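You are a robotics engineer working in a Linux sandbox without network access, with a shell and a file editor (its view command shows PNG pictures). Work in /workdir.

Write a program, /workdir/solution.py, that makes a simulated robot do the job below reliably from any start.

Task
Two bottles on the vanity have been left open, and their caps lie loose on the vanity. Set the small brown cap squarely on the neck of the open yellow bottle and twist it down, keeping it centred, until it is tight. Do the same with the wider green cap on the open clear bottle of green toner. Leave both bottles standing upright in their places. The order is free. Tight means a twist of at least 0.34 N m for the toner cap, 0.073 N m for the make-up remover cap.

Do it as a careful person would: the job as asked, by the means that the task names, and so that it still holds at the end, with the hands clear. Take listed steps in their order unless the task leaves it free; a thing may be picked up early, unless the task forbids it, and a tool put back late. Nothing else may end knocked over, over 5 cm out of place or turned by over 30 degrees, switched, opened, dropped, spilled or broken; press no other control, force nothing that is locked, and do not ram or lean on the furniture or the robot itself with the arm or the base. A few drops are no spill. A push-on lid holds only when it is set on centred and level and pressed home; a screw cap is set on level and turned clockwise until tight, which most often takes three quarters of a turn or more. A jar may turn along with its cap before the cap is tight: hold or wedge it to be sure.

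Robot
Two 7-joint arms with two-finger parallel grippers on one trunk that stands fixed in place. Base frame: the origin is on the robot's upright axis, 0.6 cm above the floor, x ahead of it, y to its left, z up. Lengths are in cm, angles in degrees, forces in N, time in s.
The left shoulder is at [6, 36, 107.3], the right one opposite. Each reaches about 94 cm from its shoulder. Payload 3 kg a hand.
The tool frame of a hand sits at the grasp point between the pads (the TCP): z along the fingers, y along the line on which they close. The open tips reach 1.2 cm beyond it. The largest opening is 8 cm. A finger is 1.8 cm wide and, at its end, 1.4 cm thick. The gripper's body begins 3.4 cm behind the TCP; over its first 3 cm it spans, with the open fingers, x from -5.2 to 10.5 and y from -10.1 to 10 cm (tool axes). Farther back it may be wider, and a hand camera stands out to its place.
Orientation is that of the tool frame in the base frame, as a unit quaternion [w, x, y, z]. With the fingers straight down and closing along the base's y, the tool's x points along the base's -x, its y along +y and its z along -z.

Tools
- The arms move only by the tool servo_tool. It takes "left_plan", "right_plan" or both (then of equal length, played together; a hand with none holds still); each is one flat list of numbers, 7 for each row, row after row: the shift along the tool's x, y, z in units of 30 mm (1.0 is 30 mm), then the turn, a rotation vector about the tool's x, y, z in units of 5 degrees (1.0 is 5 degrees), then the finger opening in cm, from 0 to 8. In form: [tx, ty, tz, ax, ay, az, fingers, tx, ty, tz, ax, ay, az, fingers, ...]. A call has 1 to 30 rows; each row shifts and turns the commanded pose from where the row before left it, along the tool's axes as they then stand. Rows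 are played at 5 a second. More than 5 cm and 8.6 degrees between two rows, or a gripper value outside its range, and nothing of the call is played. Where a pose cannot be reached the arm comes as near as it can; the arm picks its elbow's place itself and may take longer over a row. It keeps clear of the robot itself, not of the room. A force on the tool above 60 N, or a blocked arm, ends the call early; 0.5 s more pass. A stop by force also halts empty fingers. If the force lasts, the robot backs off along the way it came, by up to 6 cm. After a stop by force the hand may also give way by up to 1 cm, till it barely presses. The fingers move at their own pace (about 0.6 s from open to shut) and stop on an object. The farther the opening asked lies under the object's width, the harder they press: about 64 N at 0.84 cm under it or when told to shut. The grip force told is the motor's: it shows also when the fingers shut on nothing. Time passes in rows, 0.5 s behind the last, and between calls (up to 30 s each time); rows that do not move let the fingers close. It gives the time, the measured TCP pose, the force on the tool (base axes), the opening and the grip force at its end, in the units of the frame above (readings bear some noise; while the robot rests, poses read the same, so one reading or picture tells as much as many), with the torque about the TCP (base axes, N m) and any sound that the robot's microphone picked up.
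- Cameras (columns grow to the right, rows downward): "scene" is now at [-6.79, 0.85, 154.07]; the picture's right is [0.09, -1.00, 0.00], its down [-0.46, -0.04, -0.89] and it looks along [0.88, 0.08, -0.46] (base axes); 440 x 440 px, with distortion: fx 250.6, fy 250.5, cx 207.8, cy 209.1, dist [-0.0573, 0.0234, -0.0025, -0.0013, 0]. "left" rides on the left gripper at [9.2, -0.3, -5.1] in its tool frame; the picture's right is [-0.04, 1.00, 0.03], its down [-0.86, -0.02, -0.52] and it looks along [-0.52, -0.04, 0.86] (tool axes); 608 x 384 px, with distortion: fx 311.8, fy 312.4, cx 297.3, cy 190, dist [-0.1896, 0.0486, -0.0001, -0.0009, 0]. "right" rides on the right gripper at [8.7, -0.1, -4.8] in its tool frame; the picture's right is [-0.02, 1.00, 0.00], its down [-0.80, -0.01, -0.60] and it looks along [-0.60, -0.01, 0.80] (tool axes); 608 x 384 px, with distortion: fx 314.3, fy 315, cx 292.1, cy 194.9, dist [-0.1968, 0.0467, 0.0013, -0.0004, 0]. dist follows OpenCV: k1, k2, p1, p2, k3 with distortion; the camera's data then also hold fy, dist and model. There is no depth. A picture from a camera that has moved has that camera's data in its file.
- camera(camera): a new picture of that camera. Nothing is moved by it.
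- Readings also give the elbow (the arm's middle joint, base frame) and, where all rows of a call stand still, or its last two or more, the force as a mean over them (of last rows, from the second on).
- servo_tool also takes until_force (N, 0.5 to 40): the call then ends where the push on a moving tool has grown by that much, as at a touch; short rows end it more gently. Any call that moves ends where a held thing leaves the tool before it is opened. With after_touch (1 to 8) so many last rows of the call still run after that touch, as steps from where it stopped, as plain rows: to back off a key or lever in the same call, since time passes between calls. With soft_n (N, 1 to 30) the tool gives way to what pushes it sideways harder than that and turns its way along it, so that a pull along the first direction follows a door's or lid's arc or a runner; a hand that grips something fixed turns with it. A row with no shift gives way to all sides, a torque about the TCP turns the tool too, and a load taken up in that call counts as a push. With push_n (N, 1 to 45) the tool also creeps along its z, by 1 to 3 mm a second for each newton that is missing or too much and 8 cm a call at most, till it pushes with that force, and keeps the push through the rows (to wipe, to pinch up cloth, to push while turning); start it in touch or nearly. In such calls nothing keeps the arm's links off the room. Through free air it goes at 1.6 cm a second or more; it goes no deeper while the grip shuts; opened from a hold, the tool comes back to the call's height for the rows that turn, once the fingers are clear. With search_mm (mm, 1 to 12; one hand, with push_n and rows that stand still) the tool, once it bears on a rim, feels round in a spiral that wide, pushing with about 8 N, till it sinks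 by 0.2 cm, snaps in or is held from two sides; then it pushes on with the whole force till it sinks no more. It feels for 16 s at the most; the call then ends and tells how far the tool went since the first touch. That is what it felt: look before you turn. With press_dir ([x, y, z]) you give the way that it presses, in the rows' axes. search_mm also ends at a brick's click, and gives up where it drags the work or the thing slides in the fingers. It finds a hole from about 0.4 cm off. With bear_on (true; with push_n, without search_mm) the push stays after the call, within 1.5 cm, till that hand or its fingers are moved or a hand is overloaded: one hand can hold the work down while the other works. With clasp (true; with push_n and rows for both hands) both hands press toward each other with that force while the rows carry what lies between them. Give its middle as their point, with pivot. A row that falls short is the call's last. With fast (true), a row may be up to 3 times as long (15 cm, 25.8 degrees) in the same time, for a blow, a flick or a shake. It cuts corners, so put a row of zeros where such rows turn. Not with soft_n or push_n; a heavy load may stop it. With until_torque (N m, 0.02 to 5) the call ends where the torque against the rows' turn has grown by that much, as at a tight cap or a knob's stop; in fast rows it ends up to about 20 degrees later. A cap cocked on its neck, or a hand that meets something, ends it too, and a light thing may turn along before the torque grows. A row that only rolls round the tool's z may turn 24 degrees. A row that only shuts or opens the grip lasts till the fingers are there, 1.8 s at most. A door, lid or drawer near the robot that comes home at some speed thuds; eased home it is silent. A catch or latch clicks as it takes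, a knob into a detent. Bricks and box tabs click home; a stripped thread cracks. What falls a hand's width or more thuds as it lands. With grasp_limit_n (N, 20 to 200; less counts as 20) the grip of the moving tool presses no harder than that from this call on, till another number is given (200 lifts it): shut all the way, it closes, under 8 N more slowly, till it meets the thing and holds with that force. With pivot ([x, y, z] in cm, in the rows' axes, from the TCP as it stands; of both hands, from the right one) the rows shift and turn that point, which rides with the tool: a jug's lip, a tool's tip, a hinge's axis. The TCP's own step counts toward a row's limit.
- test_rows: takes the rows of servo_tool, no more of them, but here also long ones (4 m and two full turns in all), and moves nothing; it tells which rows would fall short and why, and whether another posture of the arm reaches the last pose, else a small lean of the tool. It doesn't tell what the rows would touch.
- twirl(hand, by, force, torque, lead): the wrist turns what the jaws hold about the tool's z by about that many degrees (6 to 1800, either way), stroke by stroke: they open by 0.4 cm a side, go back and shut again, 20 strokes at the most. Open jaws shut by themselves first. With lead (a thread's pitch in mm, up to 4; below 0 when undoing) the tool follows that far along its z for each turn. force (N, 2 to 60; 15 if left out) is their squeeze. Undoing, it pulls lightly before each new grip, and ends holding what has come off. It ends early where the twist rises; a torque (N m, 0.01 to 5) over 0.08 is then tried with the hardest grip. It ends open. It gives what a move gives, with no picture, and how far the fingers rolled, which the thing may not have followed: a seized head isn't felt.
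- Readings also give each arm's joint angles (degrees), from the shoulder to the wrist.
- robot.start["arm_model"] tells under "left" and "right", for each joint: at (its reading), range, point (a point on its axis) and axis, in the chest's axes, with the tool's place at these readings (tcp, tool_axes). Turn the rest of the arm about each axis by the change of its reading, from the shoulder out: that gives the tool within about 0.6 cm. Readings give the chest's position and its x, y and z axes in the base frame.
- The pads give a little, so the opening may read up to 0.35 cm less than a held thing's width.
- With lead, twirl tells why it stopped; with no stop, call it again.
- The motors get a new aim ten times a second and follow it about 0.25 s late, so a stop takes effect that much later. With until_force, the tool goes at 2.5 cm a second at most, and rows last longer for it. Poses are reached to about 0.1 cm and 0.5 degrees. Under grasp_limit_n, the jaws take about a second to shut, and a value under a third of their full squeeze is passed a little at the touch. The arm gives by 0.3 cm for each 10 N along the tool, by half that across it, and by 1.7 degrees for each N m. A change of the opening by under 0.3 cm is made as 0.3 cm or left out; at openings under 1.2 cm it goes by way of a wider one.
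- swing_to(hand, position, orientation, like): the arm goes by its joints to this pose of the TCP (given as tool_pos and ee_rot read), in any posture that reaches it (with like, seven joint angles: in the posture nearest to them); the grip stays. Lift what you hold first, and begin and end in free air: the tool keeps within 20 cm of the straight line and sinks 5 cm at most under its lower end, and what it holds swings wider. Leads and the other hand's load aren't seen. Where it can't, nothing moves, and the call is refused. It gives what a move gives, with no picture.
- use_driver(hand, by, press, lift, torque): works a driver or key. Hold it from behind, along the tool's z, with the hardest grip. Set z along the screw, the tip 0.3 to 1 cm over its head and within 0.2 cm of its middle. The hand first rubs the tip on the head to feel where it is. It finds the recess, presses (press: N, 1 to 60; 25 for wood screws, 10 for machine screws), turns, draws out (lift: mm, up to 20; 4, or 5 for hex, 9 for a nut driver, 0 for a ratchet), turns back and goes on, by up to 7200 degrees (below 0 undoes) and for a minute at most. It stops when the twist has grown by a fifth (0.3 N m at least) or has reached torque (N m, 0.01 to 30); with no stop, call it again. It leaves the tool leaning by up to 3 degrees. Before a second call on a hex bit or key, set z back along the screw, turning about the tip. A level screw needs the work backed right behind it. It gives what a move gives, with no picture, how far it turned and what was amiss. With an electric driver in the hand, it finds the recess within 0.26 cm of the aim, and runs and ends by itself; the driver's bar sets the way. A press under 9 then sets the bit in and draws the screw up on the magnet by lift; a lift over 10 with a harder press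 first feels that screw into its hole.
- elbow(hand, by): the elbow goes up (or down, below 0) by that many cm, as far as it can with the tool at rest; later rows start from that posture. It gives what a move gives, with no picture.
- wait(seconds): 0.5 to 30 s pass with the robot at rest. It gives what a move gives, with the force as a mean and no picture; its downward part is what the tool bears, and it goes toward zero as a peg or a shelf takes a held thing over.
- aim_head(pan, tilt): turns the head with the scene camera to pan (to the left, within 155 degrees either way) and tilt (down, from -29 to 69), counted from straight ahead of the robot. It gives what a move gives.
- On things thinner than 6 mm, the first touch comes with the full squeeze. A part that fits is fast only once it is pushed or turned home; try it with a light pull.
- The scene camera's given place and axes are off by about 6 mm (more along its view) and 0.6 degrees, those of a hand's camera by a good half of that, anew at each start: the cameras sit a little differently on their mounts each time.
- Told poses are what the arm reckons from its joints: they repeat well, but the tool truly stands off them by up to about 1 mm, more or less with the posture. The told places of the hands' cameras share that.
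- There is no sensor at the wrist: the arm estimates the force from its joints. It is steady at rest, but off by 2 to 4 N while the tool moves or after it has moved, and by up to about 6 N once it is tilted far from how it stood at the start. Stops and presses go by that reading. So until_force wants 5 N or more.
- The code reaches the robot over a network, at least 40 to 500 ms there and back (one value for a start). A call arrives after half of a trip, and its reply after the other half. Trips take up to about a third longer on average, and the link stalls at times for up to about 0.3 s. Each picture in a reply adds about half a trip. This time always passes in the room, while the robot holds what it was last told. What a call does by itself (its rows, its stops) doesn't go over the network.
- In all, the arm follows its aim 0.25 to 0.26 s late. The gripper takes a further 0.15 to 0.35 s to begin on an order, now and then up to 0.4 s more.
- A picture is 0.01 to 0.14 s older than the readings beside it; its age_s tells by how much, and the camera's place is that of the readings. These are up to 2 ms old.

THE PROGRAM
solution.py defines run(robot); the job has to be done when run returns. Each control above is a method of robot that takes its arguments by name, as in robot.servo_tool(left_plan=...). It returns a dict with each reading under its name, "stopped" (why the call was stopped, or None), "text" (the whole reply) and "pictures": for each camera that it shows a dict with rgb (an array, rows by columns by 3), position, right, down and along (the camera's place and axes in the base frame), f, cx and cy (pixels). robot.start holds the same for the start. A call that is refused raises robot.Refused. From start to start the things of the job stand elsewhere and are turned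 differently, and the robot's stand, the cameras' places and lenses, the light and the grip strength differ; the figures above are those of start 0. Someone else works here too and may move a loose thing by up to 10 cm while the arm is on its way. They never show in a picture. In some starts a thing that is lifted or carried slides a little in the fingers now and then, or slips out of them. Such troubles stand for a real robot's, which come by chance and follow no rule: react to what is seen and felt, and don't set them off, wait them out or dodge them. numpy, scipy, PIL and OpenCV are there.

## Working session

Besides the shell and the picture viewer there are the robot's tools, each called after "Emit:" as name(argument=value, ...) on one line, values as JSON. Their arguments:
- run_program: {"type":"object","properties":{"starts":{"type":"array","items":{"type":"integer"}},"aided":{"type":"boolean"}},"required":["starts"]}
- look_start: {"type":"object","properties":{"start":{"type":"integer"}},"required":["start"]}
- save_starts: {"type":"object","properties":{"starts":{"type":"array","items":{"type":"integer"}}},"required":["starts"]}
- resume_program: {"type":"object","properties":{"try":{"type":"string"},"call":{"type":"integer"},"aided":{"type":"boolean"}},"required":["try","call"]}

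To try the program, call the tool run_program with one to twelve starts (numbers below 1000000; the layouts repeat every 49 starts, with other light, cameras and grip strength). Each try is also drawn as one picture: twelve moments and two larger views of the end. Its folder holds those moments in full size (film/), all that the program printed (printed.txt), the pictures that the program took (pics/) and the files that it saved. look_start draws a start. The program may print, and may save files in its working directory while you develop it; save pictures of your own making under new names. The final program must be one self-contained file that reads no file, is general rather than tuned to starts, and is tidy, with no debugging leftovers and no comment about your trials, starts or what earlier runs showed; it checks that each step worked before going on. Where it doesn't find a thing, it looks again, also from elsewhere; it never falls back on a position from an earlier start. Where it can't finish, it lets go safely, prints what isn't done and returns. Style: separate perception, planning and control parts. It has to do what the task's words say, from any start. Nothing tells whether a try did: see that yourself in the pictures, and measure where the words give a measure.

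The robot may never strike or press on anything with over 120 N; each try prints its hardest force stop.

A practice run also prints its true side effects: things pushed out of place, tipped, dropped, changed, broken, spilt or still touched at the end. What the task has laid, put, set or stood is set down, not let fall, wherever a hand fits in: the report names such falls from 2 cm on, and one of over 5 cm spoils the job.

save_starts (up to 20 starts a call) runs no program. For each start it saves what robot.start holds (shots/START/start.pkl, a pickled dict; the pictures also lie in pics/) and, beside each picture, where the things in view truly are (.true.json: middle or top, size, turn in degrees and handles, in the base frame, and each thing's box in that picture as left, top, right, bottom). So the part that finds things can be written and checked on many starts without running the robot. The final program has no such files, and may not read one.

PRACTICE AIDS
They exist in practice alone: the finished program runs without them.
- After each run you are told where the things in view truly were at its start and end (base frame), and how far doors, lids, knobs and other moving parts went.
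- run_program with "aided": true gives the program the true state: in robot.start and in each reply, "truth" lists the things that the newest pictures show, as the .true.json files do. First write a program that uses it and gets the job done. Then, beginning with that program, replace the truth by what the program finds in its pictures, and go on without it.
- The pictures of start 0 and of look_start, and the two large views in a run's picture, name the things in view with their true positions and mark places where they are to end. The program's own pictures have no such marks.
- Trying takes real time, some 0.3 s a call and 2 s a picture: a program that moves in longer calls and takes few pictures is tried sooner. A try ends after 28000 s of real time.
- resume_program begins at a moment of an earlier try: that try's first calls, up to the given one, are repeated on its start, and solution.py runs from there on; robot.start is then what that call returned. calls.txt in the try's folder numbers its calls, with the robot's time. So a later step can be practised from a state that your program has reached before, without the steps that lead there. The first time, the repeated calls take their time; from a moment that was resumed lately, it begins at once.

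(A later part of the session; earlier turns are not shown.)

```bash
cd /workdir; cat src/d_ctl.py
```

```text
# ======================================================================================
# Control
# ======================================================================================

ATTEMPTS = 4


class Hand:
    """One arm with its gripper and camera."""

    def __init__(self, robot, side, vision):
        self.robot, self.side, self.vision = robot, side, vision
        self.reading = robot.start
        self.opening = 8.0

    @property
    def pose(self):
        w, x, y, z = self.reading[f"{self.side}_ee_rot"]
        return Pose(np.array(self.reading[f"{self.side}_tool_pos"]), Rotation.from_quat([x, y, z, w]).as_matrix())

    @property
    def gap(self):
        return self.reading[f"{self.side}_finger_gap"]

    def holds(self, shape):
        return self.opening == 0 and -0.45 < self.gap - 2 * shape.radius < 0.25

    def pause(self):
        self.reading = self.robot.wait(seconds=0.5)

    def look(self):
        self.pause()
        return self.vision.view(self.side, self.robot.camera(camera=self.side)["pictures"][self.side])

    def play(self, rows, **options):
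        """Plays rows of shift and turn, in the tool's axes. Returns why it stopped early, or None."""
        plan = np.column_stack([np.array(rows) / [3, 3, 3, 5, 5, 5], np.full(len(rows), self.opening)])
        for chunk in np.array_split(plan, -(-len(plan) // 30)):
            self.reading = self.robot.servo_tool(**{f"{self.side}_plan": chunk.ravel().tolist()}, **options)
            if self.reading["stopped"]:
                break
        return self.reading["stopped"]

    def move(self, goal, step=2.5, **options):
        """Goes straight toward a pose, step cm a row. Returns why it stopped early, or None."""
        now = self.pose
        shift, turn = goal.position - now.position, now.turn_to(goal)
        count = int(max(np.linalg.norm(shift) / step, np.linalg.norm(turn) / 7.0)) + 1
        rows = [np.append(shift @ now.toward(goal, i / count).axes, turn) / count for i in range(count)]
        return self.play(rows, **options)

    def go(self, goal, step=2.5, within=1.5):
        """A move that has to arrive."""
        stopped = self.move(goal, step)
        if stopped or np.linalg.norm(self.pose.position - goal.position) > within:
            raise Trouble(f"the {self.side} hand did not arrive ({stopped or 'out of reach'})")

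    def settle(self, goal, within=0.05):
        """Goes to a pose and trims what is left of the error."""
        for _ in range(ATTEMPTS):
            self.go(goal, step=0.7)
            self.pause()
            if flat_distance(self.pose.position, goal.position) < within:
                break

    def rise(self, z):
        if self.pose.position[2] < z - 0.5:
            self.go(self.pose.at_height(z), step=1.5, within=4.0)

    def travel(self, goal, z, within=5.0):
        """Goes up to the height z, across and down to the goal."""
        self.rise(z)
        self.go(goal.at_height(max(z, goal.position[2])), within=within)
        if goal.position[2] < z:
            self.go(goal, step=1.5)

    def swing(self, goal, like):
        x, y, z, w = Rotation.from_matrix(goal.axes).as_quat().tolist()
        self.reading = self.robot.swing_to(hand=self.side, position=goal.position.tolist(),
                                           orientation=[w, x, y, z], like=like)

    def touch_down(self, expected):
        """Lowers what the hand holds till it bears on something, about expected cm further down.

        A touch that comes early is tried again, since the force reading wanders in motion.
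        """
        floor = self.pose.shifted(-expected * UP)
        for _ in range(ATTEMPTS):
            before = self.pose.position[2]
            stopped = self.move(floor.shifted(-1.0 * UP), step=0.14, until_force=6)
            height = self.pose.position[2]
            if not stopped or height < floor.position[2] + 0.4 or before - height < 0.2:
                break

    def press(self, force, **options):
        return self.play(np.zeros((5, 6)), push_n=force, **options)

    def open(self, opening):
        self.opening = opening
        self.play(np.zeros((1, 6)))

    def close(self, force):
        self.opening = 0
        self.play(np.zeros((1, 6)), grasp_limit_n=force)

    def twirl(self, by, **options):
        """One stroke that ends open. Returns how far it turned and whether the twist stopped it."""
        self.reading = self.robot.twirl(hand=self.side, by=by, force=20, **options)
        self.opening = self.gap
        stopped = self.reading["stopped"]
        if stopped and "twist" not in stopped:
            raise Trouble(f"the twisting was cut short ({stopped})")
        return abs(self.reading["fingers rolled"]), bool(stopped)


class Job:
    """The sequence of the work. Only one hand moves at a time."""

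    def __init__(self, robot):
        self.setbacks = (Trouble, robot.Refused)
        self.vision = Vision()
        self.left, self.right = Hand(robot, "left", self.vision), Hand(robot, "right", self.vision)
        lens = (robot.start["pictures"]["left"]["position"] - self.left.pose.position) @ self.left.pose.axes
        self.world = World(camera_reach=lens[0] + 2.2)
        self.homes = {}             # by name: where each bottle was first taken from
        self.tight = set()          # names of the bottles whose caps are tight
        self.swerve = 0.0           # by which the left hand's heading avoids other things
        self.cap_origin = None      # the pose at which the right hand took the cap that it holds

    # ---- the whole job

    def run(self):
        if self.attempt(self.survey):
            tasks = [task for task in TASKS if task.bottle.name in self.world.things]
            tasks.sort(key=lambda task: self.world.bench.from_base(self.locate(task.bottle).foot)[0])
            for task in tasks:
                self.attempt(self.close_bottle, task, times=ATTEMPTS + 1)
                self.attempt(self.put_cap_down, task)
                if task is not tasks[-1]:
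                    self.attempt(self.park, task, times=2)
            for task in reversed(tasks):
                self.attempt(self.return_home, task, times=2)
            self.attempt(self.clear_hands, times=2)
        self.report()

    def attempt(self, step, *arguments, times=1):
        for _ in range(times):
            try:
                step(*arguments)
                return True
            except self.setbacks as setback:
                print(f"{step.__name__.replace('_', ' ')}: {setback}")
                if isinstance(setback, DeadEnd):
                    break
        return False

    def report(self):
        undone = []
        for task in TASKS:
            name = task.bottle.name
            bottle = self.world.things.get(name)
            if name not in self.tight:
                undone.append(f"the {task.cap.name} is not tight on the {name}")
            if not bottle:
                undone.append(f"the {name} is not seen standing")
            elif name in self.homes and flat_distance(bottle.foot, self.homes[name]) > 1.5:
                undone.append(f"the {name} is not back in its place")
        print("Not done: " + "; ".join(undone) if undone else "Both caps are tight and both bottles are back.")

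    # ---- looking

    def look_from(self, place, heading, dip):
        self.right.travel(self.world.pose(place, heading, dip), self.world.height(OVER_BOTTLES), within=10.0)
        return self.right.look()

    def survey(self):
        """Finds the counter's height, the mat, the bottles and the caps."""
        self.left.go(Pose(np.array([45.0, 35.0, 122.0]), attitude(0)))
        self.left.swing(LEFT_REST, LEFT_POSTURE)
        views = []
        for position, heading, dip in FIRST_LOOKS:
            self.right.go(Pose(np.array(position, float), attitude(heading, dip)), within=10.0)
            views.append(self.right.look())
            self.world.bench = self.vision.find_bench(views) if len(views) >= 3 else None
            if self.world.bench:
                break
        else:
            raise DeadEnd("the vanity with its mat was not found")
        views += [self.look_from(*look) for look in SURVEY_LOOKS]
        found = [self.vision.find(shape, views, self.world.counter_grid(), witnesses=3) for shape in SHAPES]
        for thing in self.vision.calibrate([thing for thing in found if thing], views):
            self.world.note(thing)
        self.world.bench = self.world.bench.levelled(self.world.others())
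        for shape in SHAPES:
            self.attempt(self.locate, shape)
        self.world.clutter = self.vision.find_clutter(views, self.world.bench, self.world.others())

    def locate(self, shape):
        """A thing as last seen. A lost one is looked for all round, in the end with the left hand away."""
        if shape.name in self.world.things:
            return self.world.things[shape.name]
        for _ in range(2):
            views = []
            for look in SEARCH_LOOKS:
                views.append(self.look_from(*look))
                thing = len(views) > 1 and self.vision.find(shape, views[-4:], self.world.counter_grid(), witnesses=2)
                if thing:
                    return self.world.note(thing)
            self.clear_hands()
        raise DeadEnd(f"the {shape.name} was not found")

    # ---- the left hand and the bottles

    def bottle_grip(self, task, foot):
        return self.world.bottle_grip(task, foot, self.swerve)

    def sees_bottle(self, task):
        """Measures the bottle before the left hand. It counts as lost if it isn't standing there."""
        bottle = self.locate(task.bottle)
        seen = self.vision.measure(bottle, [self.left.look(), self.right.look()], (0.3, 0.3, 0.1))
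        if seen:
            self.world.note(seen)
        else:
            self.world.forget(bottle.shape)
            self.left.go(self.left.pose.backed_off(3.0), step=1.0)
            self.clear_hands()
            self.locate(bottle.shape)
        return bool(seen)

    def take_bottle(self, task):
        """Grips a bottle where it stands, unless it is held already."""
        for _ in range(ATTEMPTS + 1):
            foot = self.locate(task.bottle).foot
            if self.left.holds(task.bottle) and flat_distance(self.left.pose.position, foot) < 1.5:
                self.homes.setdefault(task.bottle.name, foot)
                return
            self.release_bottle()
            self.face_bottle(task, foot)
            if not self.sees_bottle(task):
                continue
            self.left.go(self.bottle_grip(task, self.locate(task.bottle).foot).backed_off(4.0), step=1.0)
            if not self.sees_bottle(task):
                continue
            grip = self.bottle_grip(task, self.locate(task.bottle).foot)
            if self.left.move(grip, step=0.5, until_force=9):
                self.left.go(grip.backed_off(STAND_OFF), step=1.0)
                continue
            self.left.settle(grip, within=0.1)
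            self.left.close(40)
        raise Trouble(f"the {task.bottle.name} could not be gripped")

    def face_bottle(self, task, foot):
        self.rest_right_hand()
        swerve = self.world.swerve(task, foot, self.world.others(task.bottle))
        if swerve is None:
            raise DeadEnd(f"there is no room to grip the {task.bottle.name}")
        self.swerve, self.left.opening = swerve, BOTTLE_OPENING
        stand = self.bottle_grip(task, foot).backed_off(STAND_OFF).shifted(0.3 * UP)
        if flat_distance(self.left.pose.position, stand.position) > 3:
            self.left.travel(stand, self.world.height(LEFT_OVER_BOTTLES))

    def release_bottle(self):
        if self.left.opening == 0:
            self.rest_right_hand()
            self.left.open(BOTTLE_OPENING)
            self.left.go(self.left.pose.backed_off(STAND_OFF).shifted(0.3 * UP), step=0.8)

    def bring(self, task, goal):
        """Stands a bottle at the goal, taking a fresh grip whenever it has slid in the fingers."""
        for _ in range(3 * ATTEMPTS):
            if flat_distance(self.locate(task.bottle).foot, goal) < 1.0:
                return
            self.rest_right_hand()
            self.take_bottle(task)
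            try:
                self.carry(task, goal)
            finally:
                self.set_down(task)
            self.sees_bottle(task)
        raise DeadEnd(f"the {task.bottle.name} could not be brought to its spot")

    def carry(self, task, goal):
        """Carries the held bottle toward the goal, stage by stage, for as long as it sits firmly."""
        bottle, gap = self.locate(task.bottle), self.left.gap
        stripe = self.vision.stripe(bottle, self.left.look())
        offset = bottle.foot - self.left.pose.position
        route = self.world.route(bottle.foot, goal)
        z = self.world.carrying_height(bottle.shape, route)
        for stage in route:
            stopped = self.left.move(self.bottle_grip(task, at_height(stage, z)), step=0.8)
            view = self.left.look()
            held = Thing(bottle.shape, self.left.pose.position + offset)
            if stopped or self.left.gap < gap - 0.12 or self.vision.slide(stripe, self.vision.stripe(held, view)) > 1.2:
                return

    def set_down(self, task):
        foot = self.world.bench.surface(self.left.pose.position)
        self.left.touch_down(self.left.pose.position[2] - foot[2] - task.waist)
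        self.world.note(Thing(self.locate(task.bottle).shape, foot))
        self.release_bottle()

    def park(self, task):
        self.bring(task, self.world.parking_spot(task))

    def return_home(self, task):
        if task.bottle.name in self.homes:
            self.bring(task, self.homes[task.bottle.name])

    def clear_hands(self):
        self.rest_right_hand()
        self.release_bottle()
        self.left.travel(LEFT_REST, self.world.height(LEFT_OVER_BOTTLES))

    # ---- the right hand and the caps

    def close_bottle(self, task):
        self.put_cap_down(task)
        self.locate(task.cap)
        self.locate(task.bottle)
        spot = self.world.work_spot(task)
        for cap in self.world.loose_caps():
            if self.world.hinders(cap, task, spot):
                self.shift_cap(cap, task, spot)
        self.bring(task, spot)
        self.take_bottle(task)
        mouth = self.measure_mouth(task)
        self.pick_cap(task.cap)
        self.raise_cap(task.cap, mouth)
        self.seat_cap(task, mouth)
        self.tighten(task, mouth)

    def measure_mouth(self, task):
        """The middle of the held bottle's mouth, from three sides."""
        bottle, views = self.locate(task.bottle), []
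        mouth = self.vision.top(bottle)
        self.right.opening = cap_opening(task.cap)
        self.right.travel(Pose(mouth + 7.0 * UP, attitude(25)), self.world.height(OVER_BOTTLES))
        views.append(self.right.look())
        for heading, above in ((85, 5.5), (TWIST_HEADING, 4.5)):
            self.right.go(Pose(mouth + above * UP, attitude(heading)))
            views.append(self.right.look())
        bottle = self.vision.measure(bottle, views, (0.3, 0.3, 0.15), lean=1.0)
        if not bottle or bottle.tilt > 3:
            self.release_bottle()
            raise Trouble(f"the {task.bottle.name} is not seen upright in the left hand")
        return self.vision.top(bottle)

    def cap_grip(self, cap, dips):
        return self.world.cap_grip(cap, self.world.obstacles(cap.shape, self.left.pose), dips)

    def pick_cap(self, shape, dips=(90,)):
        """Comes down on a cap, measuring it on the way, and grips it."""
        cap = self.locate(shape)
        grip = self.cap_grip(cap, dips)
        if not grip:
            raise Trouble(f"there is no clear way to the {shape.name}")
        self.right.opening = cap_opening(shape)
        self.right.travel(grip.shifted(16 * UP), self.world.height(OVER_BOTTLES))
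        self.world.forget(shape)
        for above in (7.0, 2.5):
            seen = self.vision.measure(cap, [self.right.look()], (0.2, 0.2, 0.05), learn=False)
            if not seen:
                raise Trouble(f"the {shape.name} is no longer where it was seen")
            cap, grip = seen, grip.shifted(seen.foot - cap.foot)
            self.right.go(grip.shifted(above * UP), step=1.5)
        if self.right.move(grip, step=0.4, until_force=8) and self.right.pose.position[2] > grip.position[2] + 0.3:
            raise Trouble(f"the fingers met something beside the {shape.name}")
        self.right.settle(grip)
        self.right.close(25)
        if not self.right.holds(shape):
            raise Trouble(f"the {shape.name} is not between the fingers")

    def shift_cap(self, cap, task, spot):
        """Stands a cap where it leaves room for the bottle at the spot and can be fetched from above."""
        dips = (90, 75)
        if not self.cap_grip(cap, dips):
            self.return_home(task)
            self.clear_hands()
        balls = self.world.obstacles(cap.shape, self.left.pose)
        release = self.world.cap_place(cap, task, spot, balls)
        if not release:
            raise DeadEnd(f"there is no free place for the {cap.shape.name}")
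        self.pick_cap(cap.shape, dips)
        lift = self.world.hop(cap.shape, self.right.pose, release, balls)
        self.right.go(self.right.pose.shifted(lift * UP), step=0.8)
        self.right.go(release.shifted(lift * UP), step=1.0)
        self.lower_cap(cap.shape, release)

    def lower_cap(self, shape, release):
        if self.right.pose.position[2] > release.position[2] + 3.0:
            self.right.go(release.shifted(2.5 * UP), step=1.5)
        self.right.touch_down(self.right.pose.position[2] - release.position[2])
        self.right.open(cap_opening(shape))
        self.right.go(release.shifted(7.0 * UP), step=1.0)
        cap = self.vision.measure(Thing(shape, release.position - GRIP_HEIGHT * UP), [self.right.look()], (0.3, 0.3, 0.05))
        if not cap:
            raise Trouble(f"the {shape.name} is not seen where it was put down")
        self.world.note(cap)

    def put_cap_down(self, task):
        """Empties the right hand after a setback."""
        self.right.pause()
        if self.right.holds(task.cap) and self.cap_origin:
            self.right.travel(self.cap_origin.shifted(OVER_CAPS * UP), self.world.height(OVER_BOTTLES - 2))
            self.lower_cap(task.cap, self.cap_origin)
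        elif self.right.opening == 0:
            self.right.open(cap_opening(task.cap))

    def cap_drop(self, shape):
        """How far the held cap has slid down between the fingers."""
        view = self.right.look()
        if not self.right.holds(shape):
            raise Trouble(f"the {shape.name} has slipped out")
        drop = self.vision.rim_drop(Thing(shape, self.right.pose.position - GRIP_HEIGHT * UP), view)
        if drop is None:
            raise Trouble(f"the {shape.name} cannot be made out between the fingers")
        return drop

    def raise_cap(self, shape, mouth):
        """Takes the gripped cap in over the mat, up and across to the bottle."""
        grip = self.cap_origin = self.right.pose
        self.right.go(grip.shifted(OVER_CAPS * UP), step=0.8)
        self.right.go(self.world.ascent(shape, grip, self.world.obstacles(shape, self.left.pose)), step=1.5)
        z = self.world.height(CAPPED_TONER.height + GRIP_HEIGHT + 2.5)
        self.right.travel(Pose(mouth + (GRIP_HEIGHT + 2.2) * UP, attitude(TWIST_HEADING)), z)

    def seat_cap(self, task, mouth):
        """Lowers the cap over the neck and checks that it has sunk onto the thread."""
        drop = self.cap_drop(task.cap)
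        over = Pose(mouth + (GRIP_HEIGHT + drop) * UP, attitude(TWIST_HEADING))
        self.right.settle(over.shifted(0.5 * UP))
        self.right.touch_down(0.5 + task.seat)
        if over.position[2] - self.right.pose.position[2] < task.seat - 0.5:
            self.right.press(8, search_mm=4)
        else:
            self.right.press(6)
        rim = self.right.pose.position - (GRIP_HEIGHT + self.cap_drop(task.cap)) * UP
        if mouth[2] - rim[2] < task.seat - 0.5 or flat_distance(rim, mouth) > 0.7:
            raise Trouble(f"the {task.cap.name} did not sink over the neck")

    def tighten(self, task, mouth):
        """Twists the seated cap stroke by stroke, each from over the neck's middle, till it is tight."""
        self.world.note(replace(self.locate(task.bottle), shape=task.capped))
        self.cap_origin = None
        turned, tight = self.right.twirl(STROKE, torque=task.torque, lead=4)
        while not tight:
            if turned > 900:
                raise DeadEnd(f"the {task.cap.name} turns without getting tight")
            depth = task.seat + 0.4 * min(turned, 270) / 360
            self.right.settle(Pose(mouth + (task.cap.height - 0.6 - depth) * UP, attitude(TWIST_HEADING)), within=0.08)
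            rolled, tight = self.right.twirl(STROKE, torque=task.torque, lead=4)
            turned += rolled
        self.tight.add(task.bottle.name)
        self.right.look()

    def rest_right_hand(self):
        rest = self.world.pose(*RIGHT_REST)
        if np.linalg.norm(self.right.pose.position - rest.position) > 1.0:
            self.right.travel(rest, self.world.height(OVER_BOTTLES))


def run(robot):
    Job(robot).run()
```

```bash
cd /workdir; cat dev/harness.py; cat dev/build.sh; cat dev/sum.py; cat dev/moved.py; cat dev/ed.py; cat dev/replay.py; cat dev/lg.py; ls runs | tail -30
```

```text
# ---------------- development harness
import pickle as _pk, sys as _sys, time as _time, traceback as _tb
np.set_printoptions(suppress=True, precision=2, linewidth=200)
_TN={'toner bottle':'toner bottle','yellow bottle':'make-up remover bottle','green cap':'toner cap','brown cap':'make-up remover cap'}
_T={}; _LOG=[]; _OUT=[]
def _say(*a): _OUT.append(' '.join(str(x) for x in a))
def _where():
    n=[f.name for f in _tb.extract_stack() if f.name in Job.__dict__ and f.name not in('run','attempt')]
    return '/'.join(n[-2:])
def _foot(name):
    t=_T.get(_TN[name])
    return None if t is None else np.array([*t['centre'][:2],t['centre'][2]])
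class _Proxy:
    def __init__(s,r): s._r=r; s.start=r.start; s.Refused=r.Refused; s.n=0
    def __getattr__(s,k):
        f=getattr(s._r,k)
        def call(**kw):
            r=f(**kw); s.n+=1
            _LOG.append((k,kw,{a:({c:{x:y for x,y in p.items() if x!='rgb'} for c,p in b.items()} if a=='pictures' else b) for a,b in r.items()}))
            if k=='camera':
                for t in r.get('truth') or []:
                    if t['name'] in _TN.values():
                        o=_T.get(t['name']); _T[t['name']]=t
                        if o is None or np.linalg.norm(np.subtract(o['centre'],t['centre']))>.15 or abs(o['tilt']-t['tilt'])>1 or abs(o['yaw']-t['yaw'])>3: _say('     TRUE',t['name'],t['centre'],t['yaw'],t['tilt'])
            elif k!='wait':
                h=kw.get('hand') or ('left' if 'left_plan' in kw else 'right')
                o={a:b for a,b in kw.items() if a in('until_force','push_n','search_mm','grasp_limit_n','by')}
                ex={a:b for a,b in r.items() if b and not a.startswith(('left','right','chest','head','stop')) and a not in('text','t','truth','pictures','stopped')}
                _say(s.n,r['t'],_where(),h[0].upper(),np.array(r[h+'_tool_pos']),'F',np.array(r[h+'_wrist_force']),'g',r[h+'_finger_gap'],o or '',ex or '',('STOP '+r['stopped'].split(': ')[-1][:60]) if r['stopped'] else '')
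            return r
        return call
def _spy():
    fit=Vision._fit
    def f(self,things,views,*a,**k):
        out,sup=fit(self,things,views,*a,**k); self._sup=sup; return out,sup
    Vision._fit=f
    def wrap(name):
        g=getattr(Vision,name)
        def w(self,*a,**k):
            r=g(self,*a,**k)
            for t in (r if isinstance(r,list) else [r]):
                if isinstance(t,Thing):
                    c=_foot(t.shape.name); hh=[x for x in SHAPES if x.name==t.shape.name][0].height
                    _say('     SEE',name,t.shape.name,t.foot,'tilt %.1f'%t.tilt,'err',None if c is None else t.point(hh/2)-c,'sup',self._sup[0] if name=='measure' else '')
                else: _say('     SEE',name,t,getattr(getattr(a[0],'shape',a[0]),'name',''),getattr(self,'_sup','') if t is None else '')
            return r
        setattr(Vision,name,w)
    for n in('find','measure','calibrate','find_bench'): wrap(n)
    rd=Vision.rim_drop
    def rim_drop(self,cap,view):
        r=rd(self,cap,view); c=_foot(cap.shape.name); _say('     RIM',None if r is None else round(r,2),'true offset',None if c is None else c-cap.point(cap.shape.height/2)); return r
    Vision.rim_drop=rim_drop
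    sl=Vision.slide
    def slide(a,b):
        r=sl(a,b)
        if r>.15: _say('     SLIDE',r)
        return r
    Vision.slide=staticmethod(slide)
_spy()
_print=print
def print(*a): _say('  PRINT',*a); _print(*a)
_run=run
def run(robot):
    import os; _say('FS',os.getcwd(),os.path.exists('/workdir/runs/014_start0/log.pkl')); fs=_OUT[-1]
    _T.clear(); _LOG.clear(); _OUT.clear()
    _LOG.append(('start',{},{a:({c:{x:y for x,y in p.items() if x!='rgb'} for c,p in b.items()} if a=='pictures' else b) for a,b in robot.start.items()}))
    _say(fs)
    try: _run(_Proxy(robot))
    finally:
        if not getattr(robot,'is_replay',False) is True:
            _pk.dump(_LOG,open('log.pkl','wb')); open('trace.txt','w').write('\n'.join(_OUT)+'\n')
#!/bin/bash
cd /workdir
cat src/a_head.py src/b_see.py src/c_plan.py src/d_ctl.py > solution.py
if [ "$1" != final ]; then cat dev/harness.py $1 >> solution.py; fi
python3 -m pyflakes solution.py 2>/dev/null; python3 -c "import solution" && wc -l solution.py
import sys,glob,re,numpy as np
for d in sorted(glob.glob('/workdir/runs/'+sys.argv[1]+'_start*'),key=lambda d:int(d.split('start')[-1])):
    try: L=open(d+'/trace.txt').read().split('\n')
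    except Exception: print(d,'no trace'); continue
    E={};S={};ev=[];rims=[];roll=[];acc=0;last=''
    for l in L:
        if re.match(r'\d+ ',l): last=' '.join(l.split()[:3])
        m=re.search(r'SEE measure (\w+) \w+ \[.*err \[(.*?)\] sup \[(.*?)\]',l)
        if m:
            e=np.array(m[2].split(),float); E.setdefault(m[1],[]).append(np.hypot(*e[:2])); S.setdefault(m[1],[]).append(max(map(float,m[3].split())))
        if 'SEE measure None' in l: ev.append(last.split()[0]+' None '+' '.join(l.split()[3:]))
        m=re.search(r'SLIDE (\S+)',l)
        if m and float(m[1])>.45: ev.append(last.split()[0]+' slide %.1f'%float(m[1]))
        m=re.search(r'RIM (\S+) true offset \[(.*?)\]',l)
        if m: rims.append(m[1]+'/%.2f'%np.hypot(*np.array(m[2].split(),float)[:2]))
        m=re.search(r"'fingers rolled': ([-\d.]+)",l)
        if m:
            acc+=float(m[1])
            if 'STOP' in l: roll.append(acc); acc=0
        if 'search_mm' in l or 'heard' in l or ('STOP' in l and 'twist' not in l and 'as much as was asked' not in l): ev.append(last+l[l.find(' g '):][:70])
        m=re.search(r' F \[(.*?)\]',l)
        if m and np.linalg.norm(np.array(m[1].split(),float))>11: ev.append(last+' F['+m[1]+']')
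    print(d.split('/')[-1],last.split()[:2],'shift' if any('shift_cap' in l for l in L) else '',' '.join('%s e%.2f s%.2f'%(k[0],max(E[k]),min(S[k])) for k in E),'rim',*rims,'roll',roll)
    for e in ev[:12]: print('      ',e)
import pickle,sys,glob,numpy as np
for d in sorted(glob.glob('/workdir/runs/'+sys.argv[1]+'*')):
    L=pickle.load(open(d+'/log.pkl','rb')); seen=[]; out=[]
    for i,(k,kw,r) in enumerate(L):
        if k not in('camera','start'): continue
        for t in r.get('truth') or []:
            if 'toner' in t['name'] or 'remover' in t['name'] or t['centre'][2]>92 or 'arm' in t['name'] or 'yaw' not in t: continue
            same=[s for s in seen if s['name']==t['name']]
            if not any(np.linalg.norm(np.subtract(s['centre'],t['centre']))<.25 and abs((s['yaw']-t['yaw']+180)%360-180)<3 for s in same):
                if any(np.linalg.norm(np.subtract(s['centre'],t['centre']))<float(sys.argv[2]) for s in same): out.append((i,t['name'],t['centre'],t['yaw'],'was',[(s['centre'],s['yaw']) for s in same][:2]))
                seen.append(t)
    print(d[-12:],*out[:6],sep='\n   ' if out else '')
def sub(f,*pairs):
    f='/workdir/'+f; s=open(f).read()
    for a,b in zip(pairs[::2],pairs[1::2]):
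        assert s.count(a)==1,(f,s.count(a),a)
        s=s.replace(a,b)
    open(f,'w').write(s)
def between(f,a,b,new):
    f='/workdir/'+f; s=open(f).read(); i=s.index(a); j=s.index(b,i); open(f,'w').write(s[:i]+new+s[j:])
"""Replays a logged run offline through its own solution.py; hook(ns) may patch it."""
import lg,numpy as np,types,sys
class Done(Exception): pass
class Fake:
    class Refused(Exception): pass
    def __init__(s,run,upto):
        s.L,s.F=lg.load(run); s.start=s.L[0][2]; s.n=0; s.upto=upto
    def __getattr__(s,k):
        def call(**kw):
            s.n+=1
            if s.n>min(s.upto,len(s.L)-1): raise Done
            kk,_,r=s.L[s.n]; assert kk==k,(s.n,k,kk)
            if k=='camera': c,p=lg.pic(s.L,s.F,s.n); r=dict(r,pictures={c:p})
            return r
        return call
def replay(run,upto=10**9,hook=None):
    m=types.ModuleType('sol'); sys.modules['sol']=m; ns=m.__dict__
    exec(open(f'/workdir/runs/{run}/solution.py').read().split('# ---------------- development harness')[0],ns)
    ns['print']=lambda *a:None
    f=Fake(run,upto); ns['fake']=f
    if hook: hook(ns)
    job=ns['job']=ns['Job'](f)
    try: job.run()
    except Done: pass
    return ns
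import pickle,glob,sys,numpy as np
from PIL import Image
def load(run):
    d='/workdir/runs/'+run; L=pickle.load(open(d+'/log.pkl','rb'))
    fs=sorted([f for f in glob.glob(d+'/pics/*.png') if '/000_' not in f],key=lambda f:int(f.split('/')[-1].split('_')[0]))
    idx=[i for i,l in enumerate(L) if l[0]=='camera']
    return L,dict(zip(idx,fs))
def pic(L,F,i,cam=None):
    i=min(k for k in F if k>=i and (cam is None or L[k][1]['camera']==cam))
    c=L[i][1]['camera']; return c,dict(L[i][2]['pictures'][c],rgb=np.array(Image.open(F[i]).convert('RGB')))
if __name__=='__main__':
    from mont import mont
    # lg.py cols scale run:i,i,i ...
    ims=[]
    for a in sys.argv[3:]:
        r,ii=a.split(':'); L,F=load(r)
        ims+=[pic(L,F,int(i.strip('lr')),{'l':'left','r':'right'}.get(i[-1]))[1]['rgb'] for i in ii.split(',')]
    mont(ims,'/workdir/dev/a.png',int(sys.argv[1]),float(sys.argv[2]))
010_start5
010_start6
010_start7
010_start8
010_start9
011_start13
011_start14
011_start17
011_start22
011_start23
011_start26
011_start28
011_start30
012_start14
013_start14
014_start0
014_start14
014_start26
015_start16
015_start20
015_start24
015_start29
015_start3
015_start31
015_start53
015_start62
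015_start72
015_start77
015_start79
015_start84
```

View /workdir/start0/pics/000_scene.png

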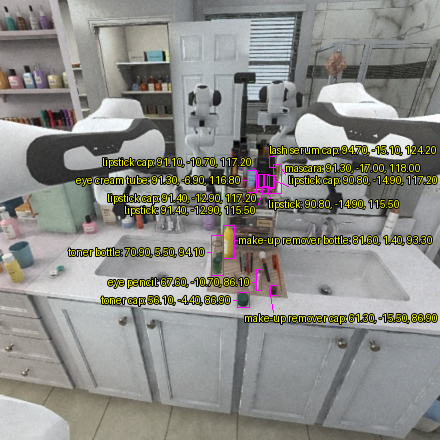

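```bash
cd /workdir/dev; python3 lg.py 2 1.2 015_start84:1r,8r,15r,24r 015_start3:8r,24r; sed -n 1,140p ../runs/015_start84/trace.txt | cut -c1-170
```

```text
FS /workdir/runs/015_start84 True
1 2.8 survey L [ 44.9   34.99 121.91] F [-0.7 -1.8  0.9] g 8.0   
2 6.5 survey L [ 55.01  34.   117.97] F [-2.9 -0.3  1.6] g 8.0   
3 9.7 survey R [ 54.99  -0.04 122.03] F [-0.4  0.2  0.9] g 8.0   
     TRUE make-up remover bottle [79.6, -1.0, 93.0] 36.0 0
     TRUE toner bottle [69.9, -1.2, 93.8] 50.0 0
     TRUE toner cap [55.7, -10.2, 86.7] -98.0 0
     TRUE make-up remover cap [60.9, -20.0, 86.6] -97.0 0
6 13.3 survey R [ 59.96 -14.   122.07] F [ 0.9  1.4 -1.3] g 8.0   
9 17.5 survey R [ 49.98   5.97 121.18] F [ 0.6  0.1 -1.5] g 8.0   
     SEE find green cap [ 55.44 -10.18  85.17] tilt 0.0 err [-0.26  0.02 -0.03] sup 
     SEE find_bench Bench(origin=array([59.9 , -9.89, 85.17]), yaw=-6)  
12 21.4 survey/look_from R [ 55.45  -3.38 113.13] F [-0.9  2.1  0.2] g 8.0   
15 25.2 survey/look_from R [ 48.9  -19.76 113.18] F [ 0.8  0.3 -0.3] g 8.0   
18 28.9 survey/look_from R [ 64.68 -21.54 113.27] F [-0.8 -0.6  1. ] g 8.0   
     SEE find green cap [ 55.55 -10.13  85.27] tilt 0.0 err [-0.15  0.07  0.07] sup 
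     SEE find yellow bottle [79.47 -1.   85.43] tilt 0.0 err [-0.13  0.    0.03] sup 
     SEE find toner bottle [69.78 -1.09 85.44] tilt 0.0 err [-0.12  0.11  0.04] sup 
     SEE find brown cap [ 60.8  -19.85  85.45] tilt 0.0 err [-0.1   0.15  0.05] sup 
     SEE calibrate green cap [ 55.56 -10.12  85.31] tilt 0.0 err [-0.14  0.08  0.11] sup 
     SEE calibrate yellow bottle [79.45 -0.94 85.51] tilt 0.0 err [-0.15  0.06  0.11] sup 
     SEE calibrate toner bottle [69.79 -1.11 85.43] tilt 0.0 err [-0.11  0.09  0.03] sup 
     SEE calibrate brown cap [ 60.81 -19.81  85.51] tilt 0.0 err [-0.09  0.19  0.11] sup 
22 38.2 bring/rest_right_hand R [ 50.13 -45.03 115.3 ] F [-0.7  1.2 -0.2] g 8.0   
23 41.4 take_bottle/face_bottle L [ 66.81   5.25 115.24] F [-4.   1.9  2.2] g 5.5   
24 44.6 take_bottle/face_bottle L [66.9   5.18 97.09] F [-2.6  1.9  1.9] g 5.5   
     SEE measure toner bottle [69.91 -0.98 85.4 ] tilt 0.0 err [0.01 0.22 0.  ] sup [0.75 0.42]
29 48.4 bring/take_bottle L [68.22  2.65 96.81] F [-3.3  1.8  2. ] g 5.5   
     SEE measure toner bottle [69.91 -0.97 85.37] tilt 0.0 err [ 0.01  0.23 -0.03] sup [0.83 0.66]
34 53.5 bring/take_bottle L [69.94 -1.03 96.77] F [-3.5  2.   0.2] g 5.5 {'until_force': 9}  
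35 54.3 bring/take_bottle L [69.88 -0.89 96.82] F [-2.   1.5  1.6] g 5.5   
37 57.1 bring/take_bottle L [69.87 -0.89 96.81] F [-2.8  1.3  1.9] g 4.21 {'grasp_limit_n': 40}  
40 59.7 bring/carry L [69.92 -1.02 99.24] F [-3.4  0.6 -0.1] g 4.21   
     TRUE toner bottle [70.0, -1.3, 96.3] 50.0 1
43 62.5 bring/carry L [66.36 -0.58 99.18] F [-2.5 -0.1  0.2] g 4.21   
     TRUE toner bottle [66.5, -0.9, 96.2] 51.0 1
46 65.4 bring/carry L [62.84 -0.24 99.3 ] F [-1.8  0.9  0.5] g 4.21   
     TRUE toner bottle [63.0, -0.5, 96.3] 51.0 0
49 68.2 bring/carry L [59.43  0.16 99.23] F [-3.1  0.4  1.2] g 4.21   
     TRUE toner bottle [59.5, -0.1, 96.3] 51.0 1
52 70.6 bring/carry L [57.47  1.42 99.21] F [-1.4  1.6  0.3] g 4.21   
     TRUE toner bottle [57.6, 1.1, 96.3] 51.0 1
55 77.1 bring/set_down L [57.45  1.48 96.54] F [-2.5  0.7  3.3] g 4.21 {'until_force': 6}  STOP the force on the tool changed by as much as was asked; the c
56 78.1 set_down/release_bottle L [57.45  1.48 96.54] F [-2.5  0.9  3.2] g 5.54   
57 80.5 set_down/release_bottle L [54.49  7.83 96.84] F [-2.5 -0.9  2.5] g 5.54   
     TRUE toner bottle [57.5, 1.2, 93.6] 51.0 0
     SEE measure toner bottle [57.49  1.28 85.22] tilt 0.0 err [-0.01  0.08  0.02] sup [0.83 0.59]
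     SEE measure toner bottle [57.49  1.27 85.22] tilt 0.0 err [-0.01  0.07  0.02] sup [0.84 0.55]
66 87.2 close_bottle/take_bottle L [55.75  4.85 96.6 ] F [-2.8  2.5  1.7] g 5.54   
     SEE measure toner bottle [57.47  1.31 85.2 ] tilt 0.0 err [-0.03  0.11  0.  ] sup [0.86 0.44]
71 92.0 close_bottle/take_bottle L [57.52  1.32 96.57] F [-3.9  2.3  2.2] g 5.54 {'until_force': 9}  
72 92.8 close_bottle/take_bottle L [57.5   1.34 96.56] F [-3.9  2.3  2.2] g 5.54   
74 95.1 close_bottle/take_bottle L [57.48  1.25 96.6 ] F [-2.9  1.7  2.3] g 4.21 {'grasp_limit_n': 40}  
75 99.5 close_bottle/measure_mouth R [ 57.47   1.29 110.28] F [ 0.4 -0.6  0.1] g 5.38   
76 100.3 close_bottle/measure_mouth R [ 57.45   1.39 108.83] F [-0.8 -0.4  0.1] g 5.38   
79 104.0 close_bottle/measure_mouth R [ 57.53   1.25 107.27] F [-0.2 -0.8  0.5] g 5.38   
82 107.7 close_bottle/measure_mouth R [ 57.41   1.39 106.31] F [-1.3 -0.2 -0.7] g 5.38   
     SEE measure toner bottle [57.44  1.21 85.29] tilt 0.2 err [-0.14  0.04  0.09] sup [0.88 0.89 0.89]
85 110.3 close_bottle/pick_cap R [ 57.41   1.3  110.25] F [ 0.3 -0.6  1. ] g 5.38   
86 112.3 close_bottle/pick_cap R [ 55.55 -10.13 110.2 ] F [-0.7  0.5  0.2] g 5.38   
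87 113.9 close_bottle/pick_cap R [ 55.58 -10.11 102.99] F [ 1.2  1.2 -0.7] g 5.38   
     SEE measure green cap [ 55.55 -10.14  85.31] tilt 0.0 err [-0.15  0.06  0.11] sup [0.91]
90 117.1 close_bottle/pick_cap R [ 55.56 -10.12  93.98] F [-0.1  1.6  1.7] g 5.38   
     SEE measure green cap [ 55.57 -10.18  85.3 ] tilt 0.0 err [-0.13  0.02  0.1 ] sup [0.97]
93 119.8 close_bottle/pick_cap R [ 55.56 -10.17  89.38] F [ 0.6  0.3 -0.2] g 5.38   
94 121.6 close_bottle/pick_cap R [ 55.6  -10.2   87.06] F [0.3 2.2 0.1] g 5.38 {'until_force': 8}  
95 122.4 close_bottle/pick_cap R [ 55.56 -10.21  86.94] F [1.1 1.6 0.4] g 5.38   
97 125.5 close_bottle/pick_cap R [ 55.51 -10.19  86.95] F [ 1.5 -0.1  0.8] g 3.94 {'grasp_limit_n': 25}  
98 127.2 close_bottle/raise_cap R [ 55.53 -10.22  90.45] F [ 0.   1.2 -0.3] g 3.94   
99 129.2 close_bottle/raise_cap R [ 64.57 -13.38  90.52] F [ 0.3  0.1 -0.1] g 3.94   
100 132.1 close_bottle/raise_cap R [ 64.59 -13.41 106.84] F [1.5 0.3 0.4] g 3.94   
101 134.1 close_bottle/raise_cap R [ 57.5    1.34 106.7 ] F [ 1.2 -0.7 -0.8] g 3.94   
102 134.9 close_bottle/raise_cap R [ 57.44   1.24 105.84] F [0.1 0.9 1.4] g 3.94   
     TRUE toner cap [57.5, 1.2, 105.6] -53.0 1
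     RIM -0.03 true offset [ 0.06 -0.03 -0.05]
105 137.4 close_bottle/seat_cap R [ 57.46   1.26 104.07] F [0.5 0.5 0.7] g 3.94   
107 140.2 close_bottle/seat_cap R [ 57.48   1.29 103.77] F [0.5 0.8 0.8] g 3.94 {'until_force': 6}  STOP the force on the tool changed by as much as was asked; the c
108 141.6 close_bottle/seat_cap R [ 57.5    1.31 103.77] F [-0.2  0.6  1. ] g 3.94 {'until_force': 6}  STOP the force on the tool changed by as much as was asked; the c
109 147.2 close_bottle/seat_cap R [ 57.63   1.15 101.42] F [-0.3 -0.1  1.3] g 3.94 {'push_n': 8, 'search_mm': 4} {'the right tool went since the first touch': [0.11, -0.1
     TRUE toner cap [57.6, 1.2, 101.1] -55.0 1
     RIM -0.08 true offset [-0.03  0.04 -0.12]
112 154.6 close_bottle/tighten R [ 57.63   1.18 101.33] F [0.4 0.6 0.2] g 6.04 {'by': 60.0} {'fingers rolled': 60.0, 'strokes': 1} 
113 157.0 close_bottle/tighten R [ 57.46   1.23 101.98] F [-0.1  0.8 -0.2] g 6.04   
115 165.1 close_bottle/tighten R [ 57.51   1.27 101.92] F [ 0.8 -0.2  0.9] g 6.01 {'by': 60.0} {'fingers rolled': 60.0, 'strokes': 1} 
116 167.5 close_bottle/tighten R [ 57.52   1.25 101.83] F [-0.2  2.3  0.6] g 6.01   
118 175.6 close_bottle/tighten R [ 57.54   1.26 101.78] F [-0.2  0.7  1.4] g 6.04 {'by': 60.0} {'fingers rolled': 60.0, 'strokes': 1} 
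119 178.0 close_bottle/tighten R [ 57.49   1.22 101.79] F [0.5 0.4 1.3] g 6.04   
121 186.4 close_bottle/tighten R [ 57.52   1.27 101.71] F [-0.4  0.  -0.3] g 6.04 {'by': 60.0} {'fingers rolled': 60.0, 'strokes': 1} 
122 188.8 close_bottle/tighten R [ 57.52   1.21 101.69] F [-0.1  0.8 -0.4] g 6.04   
124 204.4 close_bottle/tighten R [ 57.51   1.2  101.69] F [1.8 0.9 0. ] g 5.97 {'by': 60.0} {'fingers rolled': 36.0, 'strokes': 2} STOP the twist at the wrist rose to the
     TRUE toner bottle [57.5, 1.2, 93.6] 46.0 1
     TRUE toner cap [57.6, 1.1, 100.9] 31.0 1
128 208.5 bring/rest_right_hand R [ 57.52   1.14 110.24] F [ 2.1  0.8 -0.9] g 5.97   
129 212.9 bring/rest_right_hand R [ 50.21 -44.98 115.28] F [ 0.6  1.3 -0.4] g 5.97   
132 215.6 bring/carry L [57.44  1.35 99.23] F [-3.2  0.4 -1. ] g 4.17   
     TRUE toner bottle [57.5, 1.3, 96.3] 46.0 1
     TRUE toner cap [57.6, 1.1, 103.5] 31.0 1
135 218.6 bring/carry L [57.06 -3.29 99.28] F [-2.4  1.6 -0.7] g 4.17   
     TRUE toner bottle [57.1, -3.4, 96.3] 46.0 2
     TRUE toner cap [57.2, -3.5, 103.5] 31.0 2
138 221.6 bring/carry L [56.52 -7.81 99.24] F [-2.7  1.5 -0.2] g 4.17   
     TRUE toner bottle [56.5, -7.6, 96.3] 42.0 3
     TRUE toner cap [56.7, -8.0, 103.5] 27.0 3
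141 224.6 bring/carry L [ 55.96 -12.3   99.24] F [-2.6  2.   1.6] g 4.17   
     TRUE toner bottle [55.9, -12.1, 96.3] 42.0 3
     TRUE toner cap [56.1, -12.5, 103.5] 27.0 3
144 227.6 bring/carry L [ 55.62 -16.88  99.29] F [-3.   1.  -0.3] g 4.17   
     TRUE toner bottle [55.6, -16.7, 96.3] 42.0 4
     TRUE toner cap [55.8, -17.1, 103.5] 27.0 4
147 230.6 bring/carry L [ 55.09 -21.34  99.22] F [-3.5  1.3  0. ] g 4.17   
     TRUE toner bottle [55.0, -21.2, 96.2] 42.0 3
     TRUE toner cap [55.2, -21.6, 103.5] 27.0 3
150 233.7 bring/carry L [ 54.6  -25.86  99.34] F [-3.   0.5  0.5] g 4.17   
     TRUE toner bottle [54.6, -25.7, 96.3] 42.0 4
     TRUE toner cap [54.8, -26.1, 103.6] 27.0 4
153 236.7 bring/carry L [ 54.15 -30.34  99.21] F [-2.5  2.4  1.3] g 4.17   
     TRUE toner bottle [54.1, -30.2, 96.2] 42.0 4
     TRUE toner cap [54.3, -30.6, 103.5] 27.0 4
156 242.5 bring/set_down L [ 54.13 -30.38  96.65] F [-2.8  0.2  3.6] g 4.13 {'until_force': 6}  STOP the force on the tool changed by as much as was asked; the c
157 243.7 set_down/release_bottle L [ 54.13 -30.38  96.65] F [-3.   0.3  3.6] g 5.46   
158 246.1 set_down/release_bottle L [ 51.25 -23.98  96.95] F [-3.  -0.5  1. ] g 5.46   
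     TRUE toner bottle [53.9, -29.7, 93.6] 42.0 0
     TRUE toner cap [53.9, -29.7, 100.8] 27.0 0
     SEE measure toner bottle [ 53.8  -29.67  85.31] tilt 0.0 err [-0.1   0.03  0.11] sup [0.72 1.  ]
164 253.0 take_bottle/face_bottle L [ 51.32 -23.95 115.27] F [-3.1 -0.1  2.1] g 5.46   
165 256.8 take_bottle/face_bottle L [ 75.43   4.67 115.18] F [-3.3 -0.8  1.8] g 5.46   
166 260.0 take_bottle/face_bottle L [75.54  4.87 95.84] F [-2.3 -1.   1.7] g 5.46   
     SEE measure yellow bottle [79.45 -0.94 85.5 ] tilt 0.0 err [-0.15  0.06  0.1 ] sup [0.84 0.67]
171 264.0 bring/take_bottle L [77.18  2.28 95.5 ] F [-3.1 -0.1  2.6] g 5.46   
     SEE measure yellow bottle [79.48 -0.92 85.46] tilt 0.0 err [-0.12  0.08  0.06] sup [0.72 0.72]
176 268.8 bring/take_bottle L [79.47 -0.84 95.43] F [-3.   0.8  1.8] g 5.46 {'until_force': 9}  
177 269.6 bring/take_bottle L [79.43 -0.97 95.51] F [-2.5  0.9  1.4] g 5.46   
179 272.4 bring/take_bottle L [79.5  -0.96 95.44] F [-2.8  0.   1.4] g 4.21 {'grasp_limit_n': 40}  
182 275.0 bring/carry L [79.54 -0.89 97.94] F [-1.8 -0.4 -1.8] g 4.21   
     TRUE make-up remover bottle [79.6, -0.9, 95.5] 37.0 1
185 278.5 bring/carry L [75.36 -0.6  98.06] F [-2.  -0.6  4.6] g 3.78   
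     TRUE make-up remover bottle [75.6, -0.6, 93.1] 34.0 3
188 281.5 bring/set_down L [75.35 -0.61 98.07] F [-1.4 -0.3  2.7] g 3.78 {'until_force': 6}  STOP the force on the tool changed by as much as was asked; the c
189 282.9 set_down/release_bottle L [75.37 -0.53 98.05] F [-2.5 -0.9  2.8] g 5.5   
190 285.2 set_down/release_bottle L [71.71  5.44 98.28] F [-2.8 -1.1  0.7] g 5.5   
```

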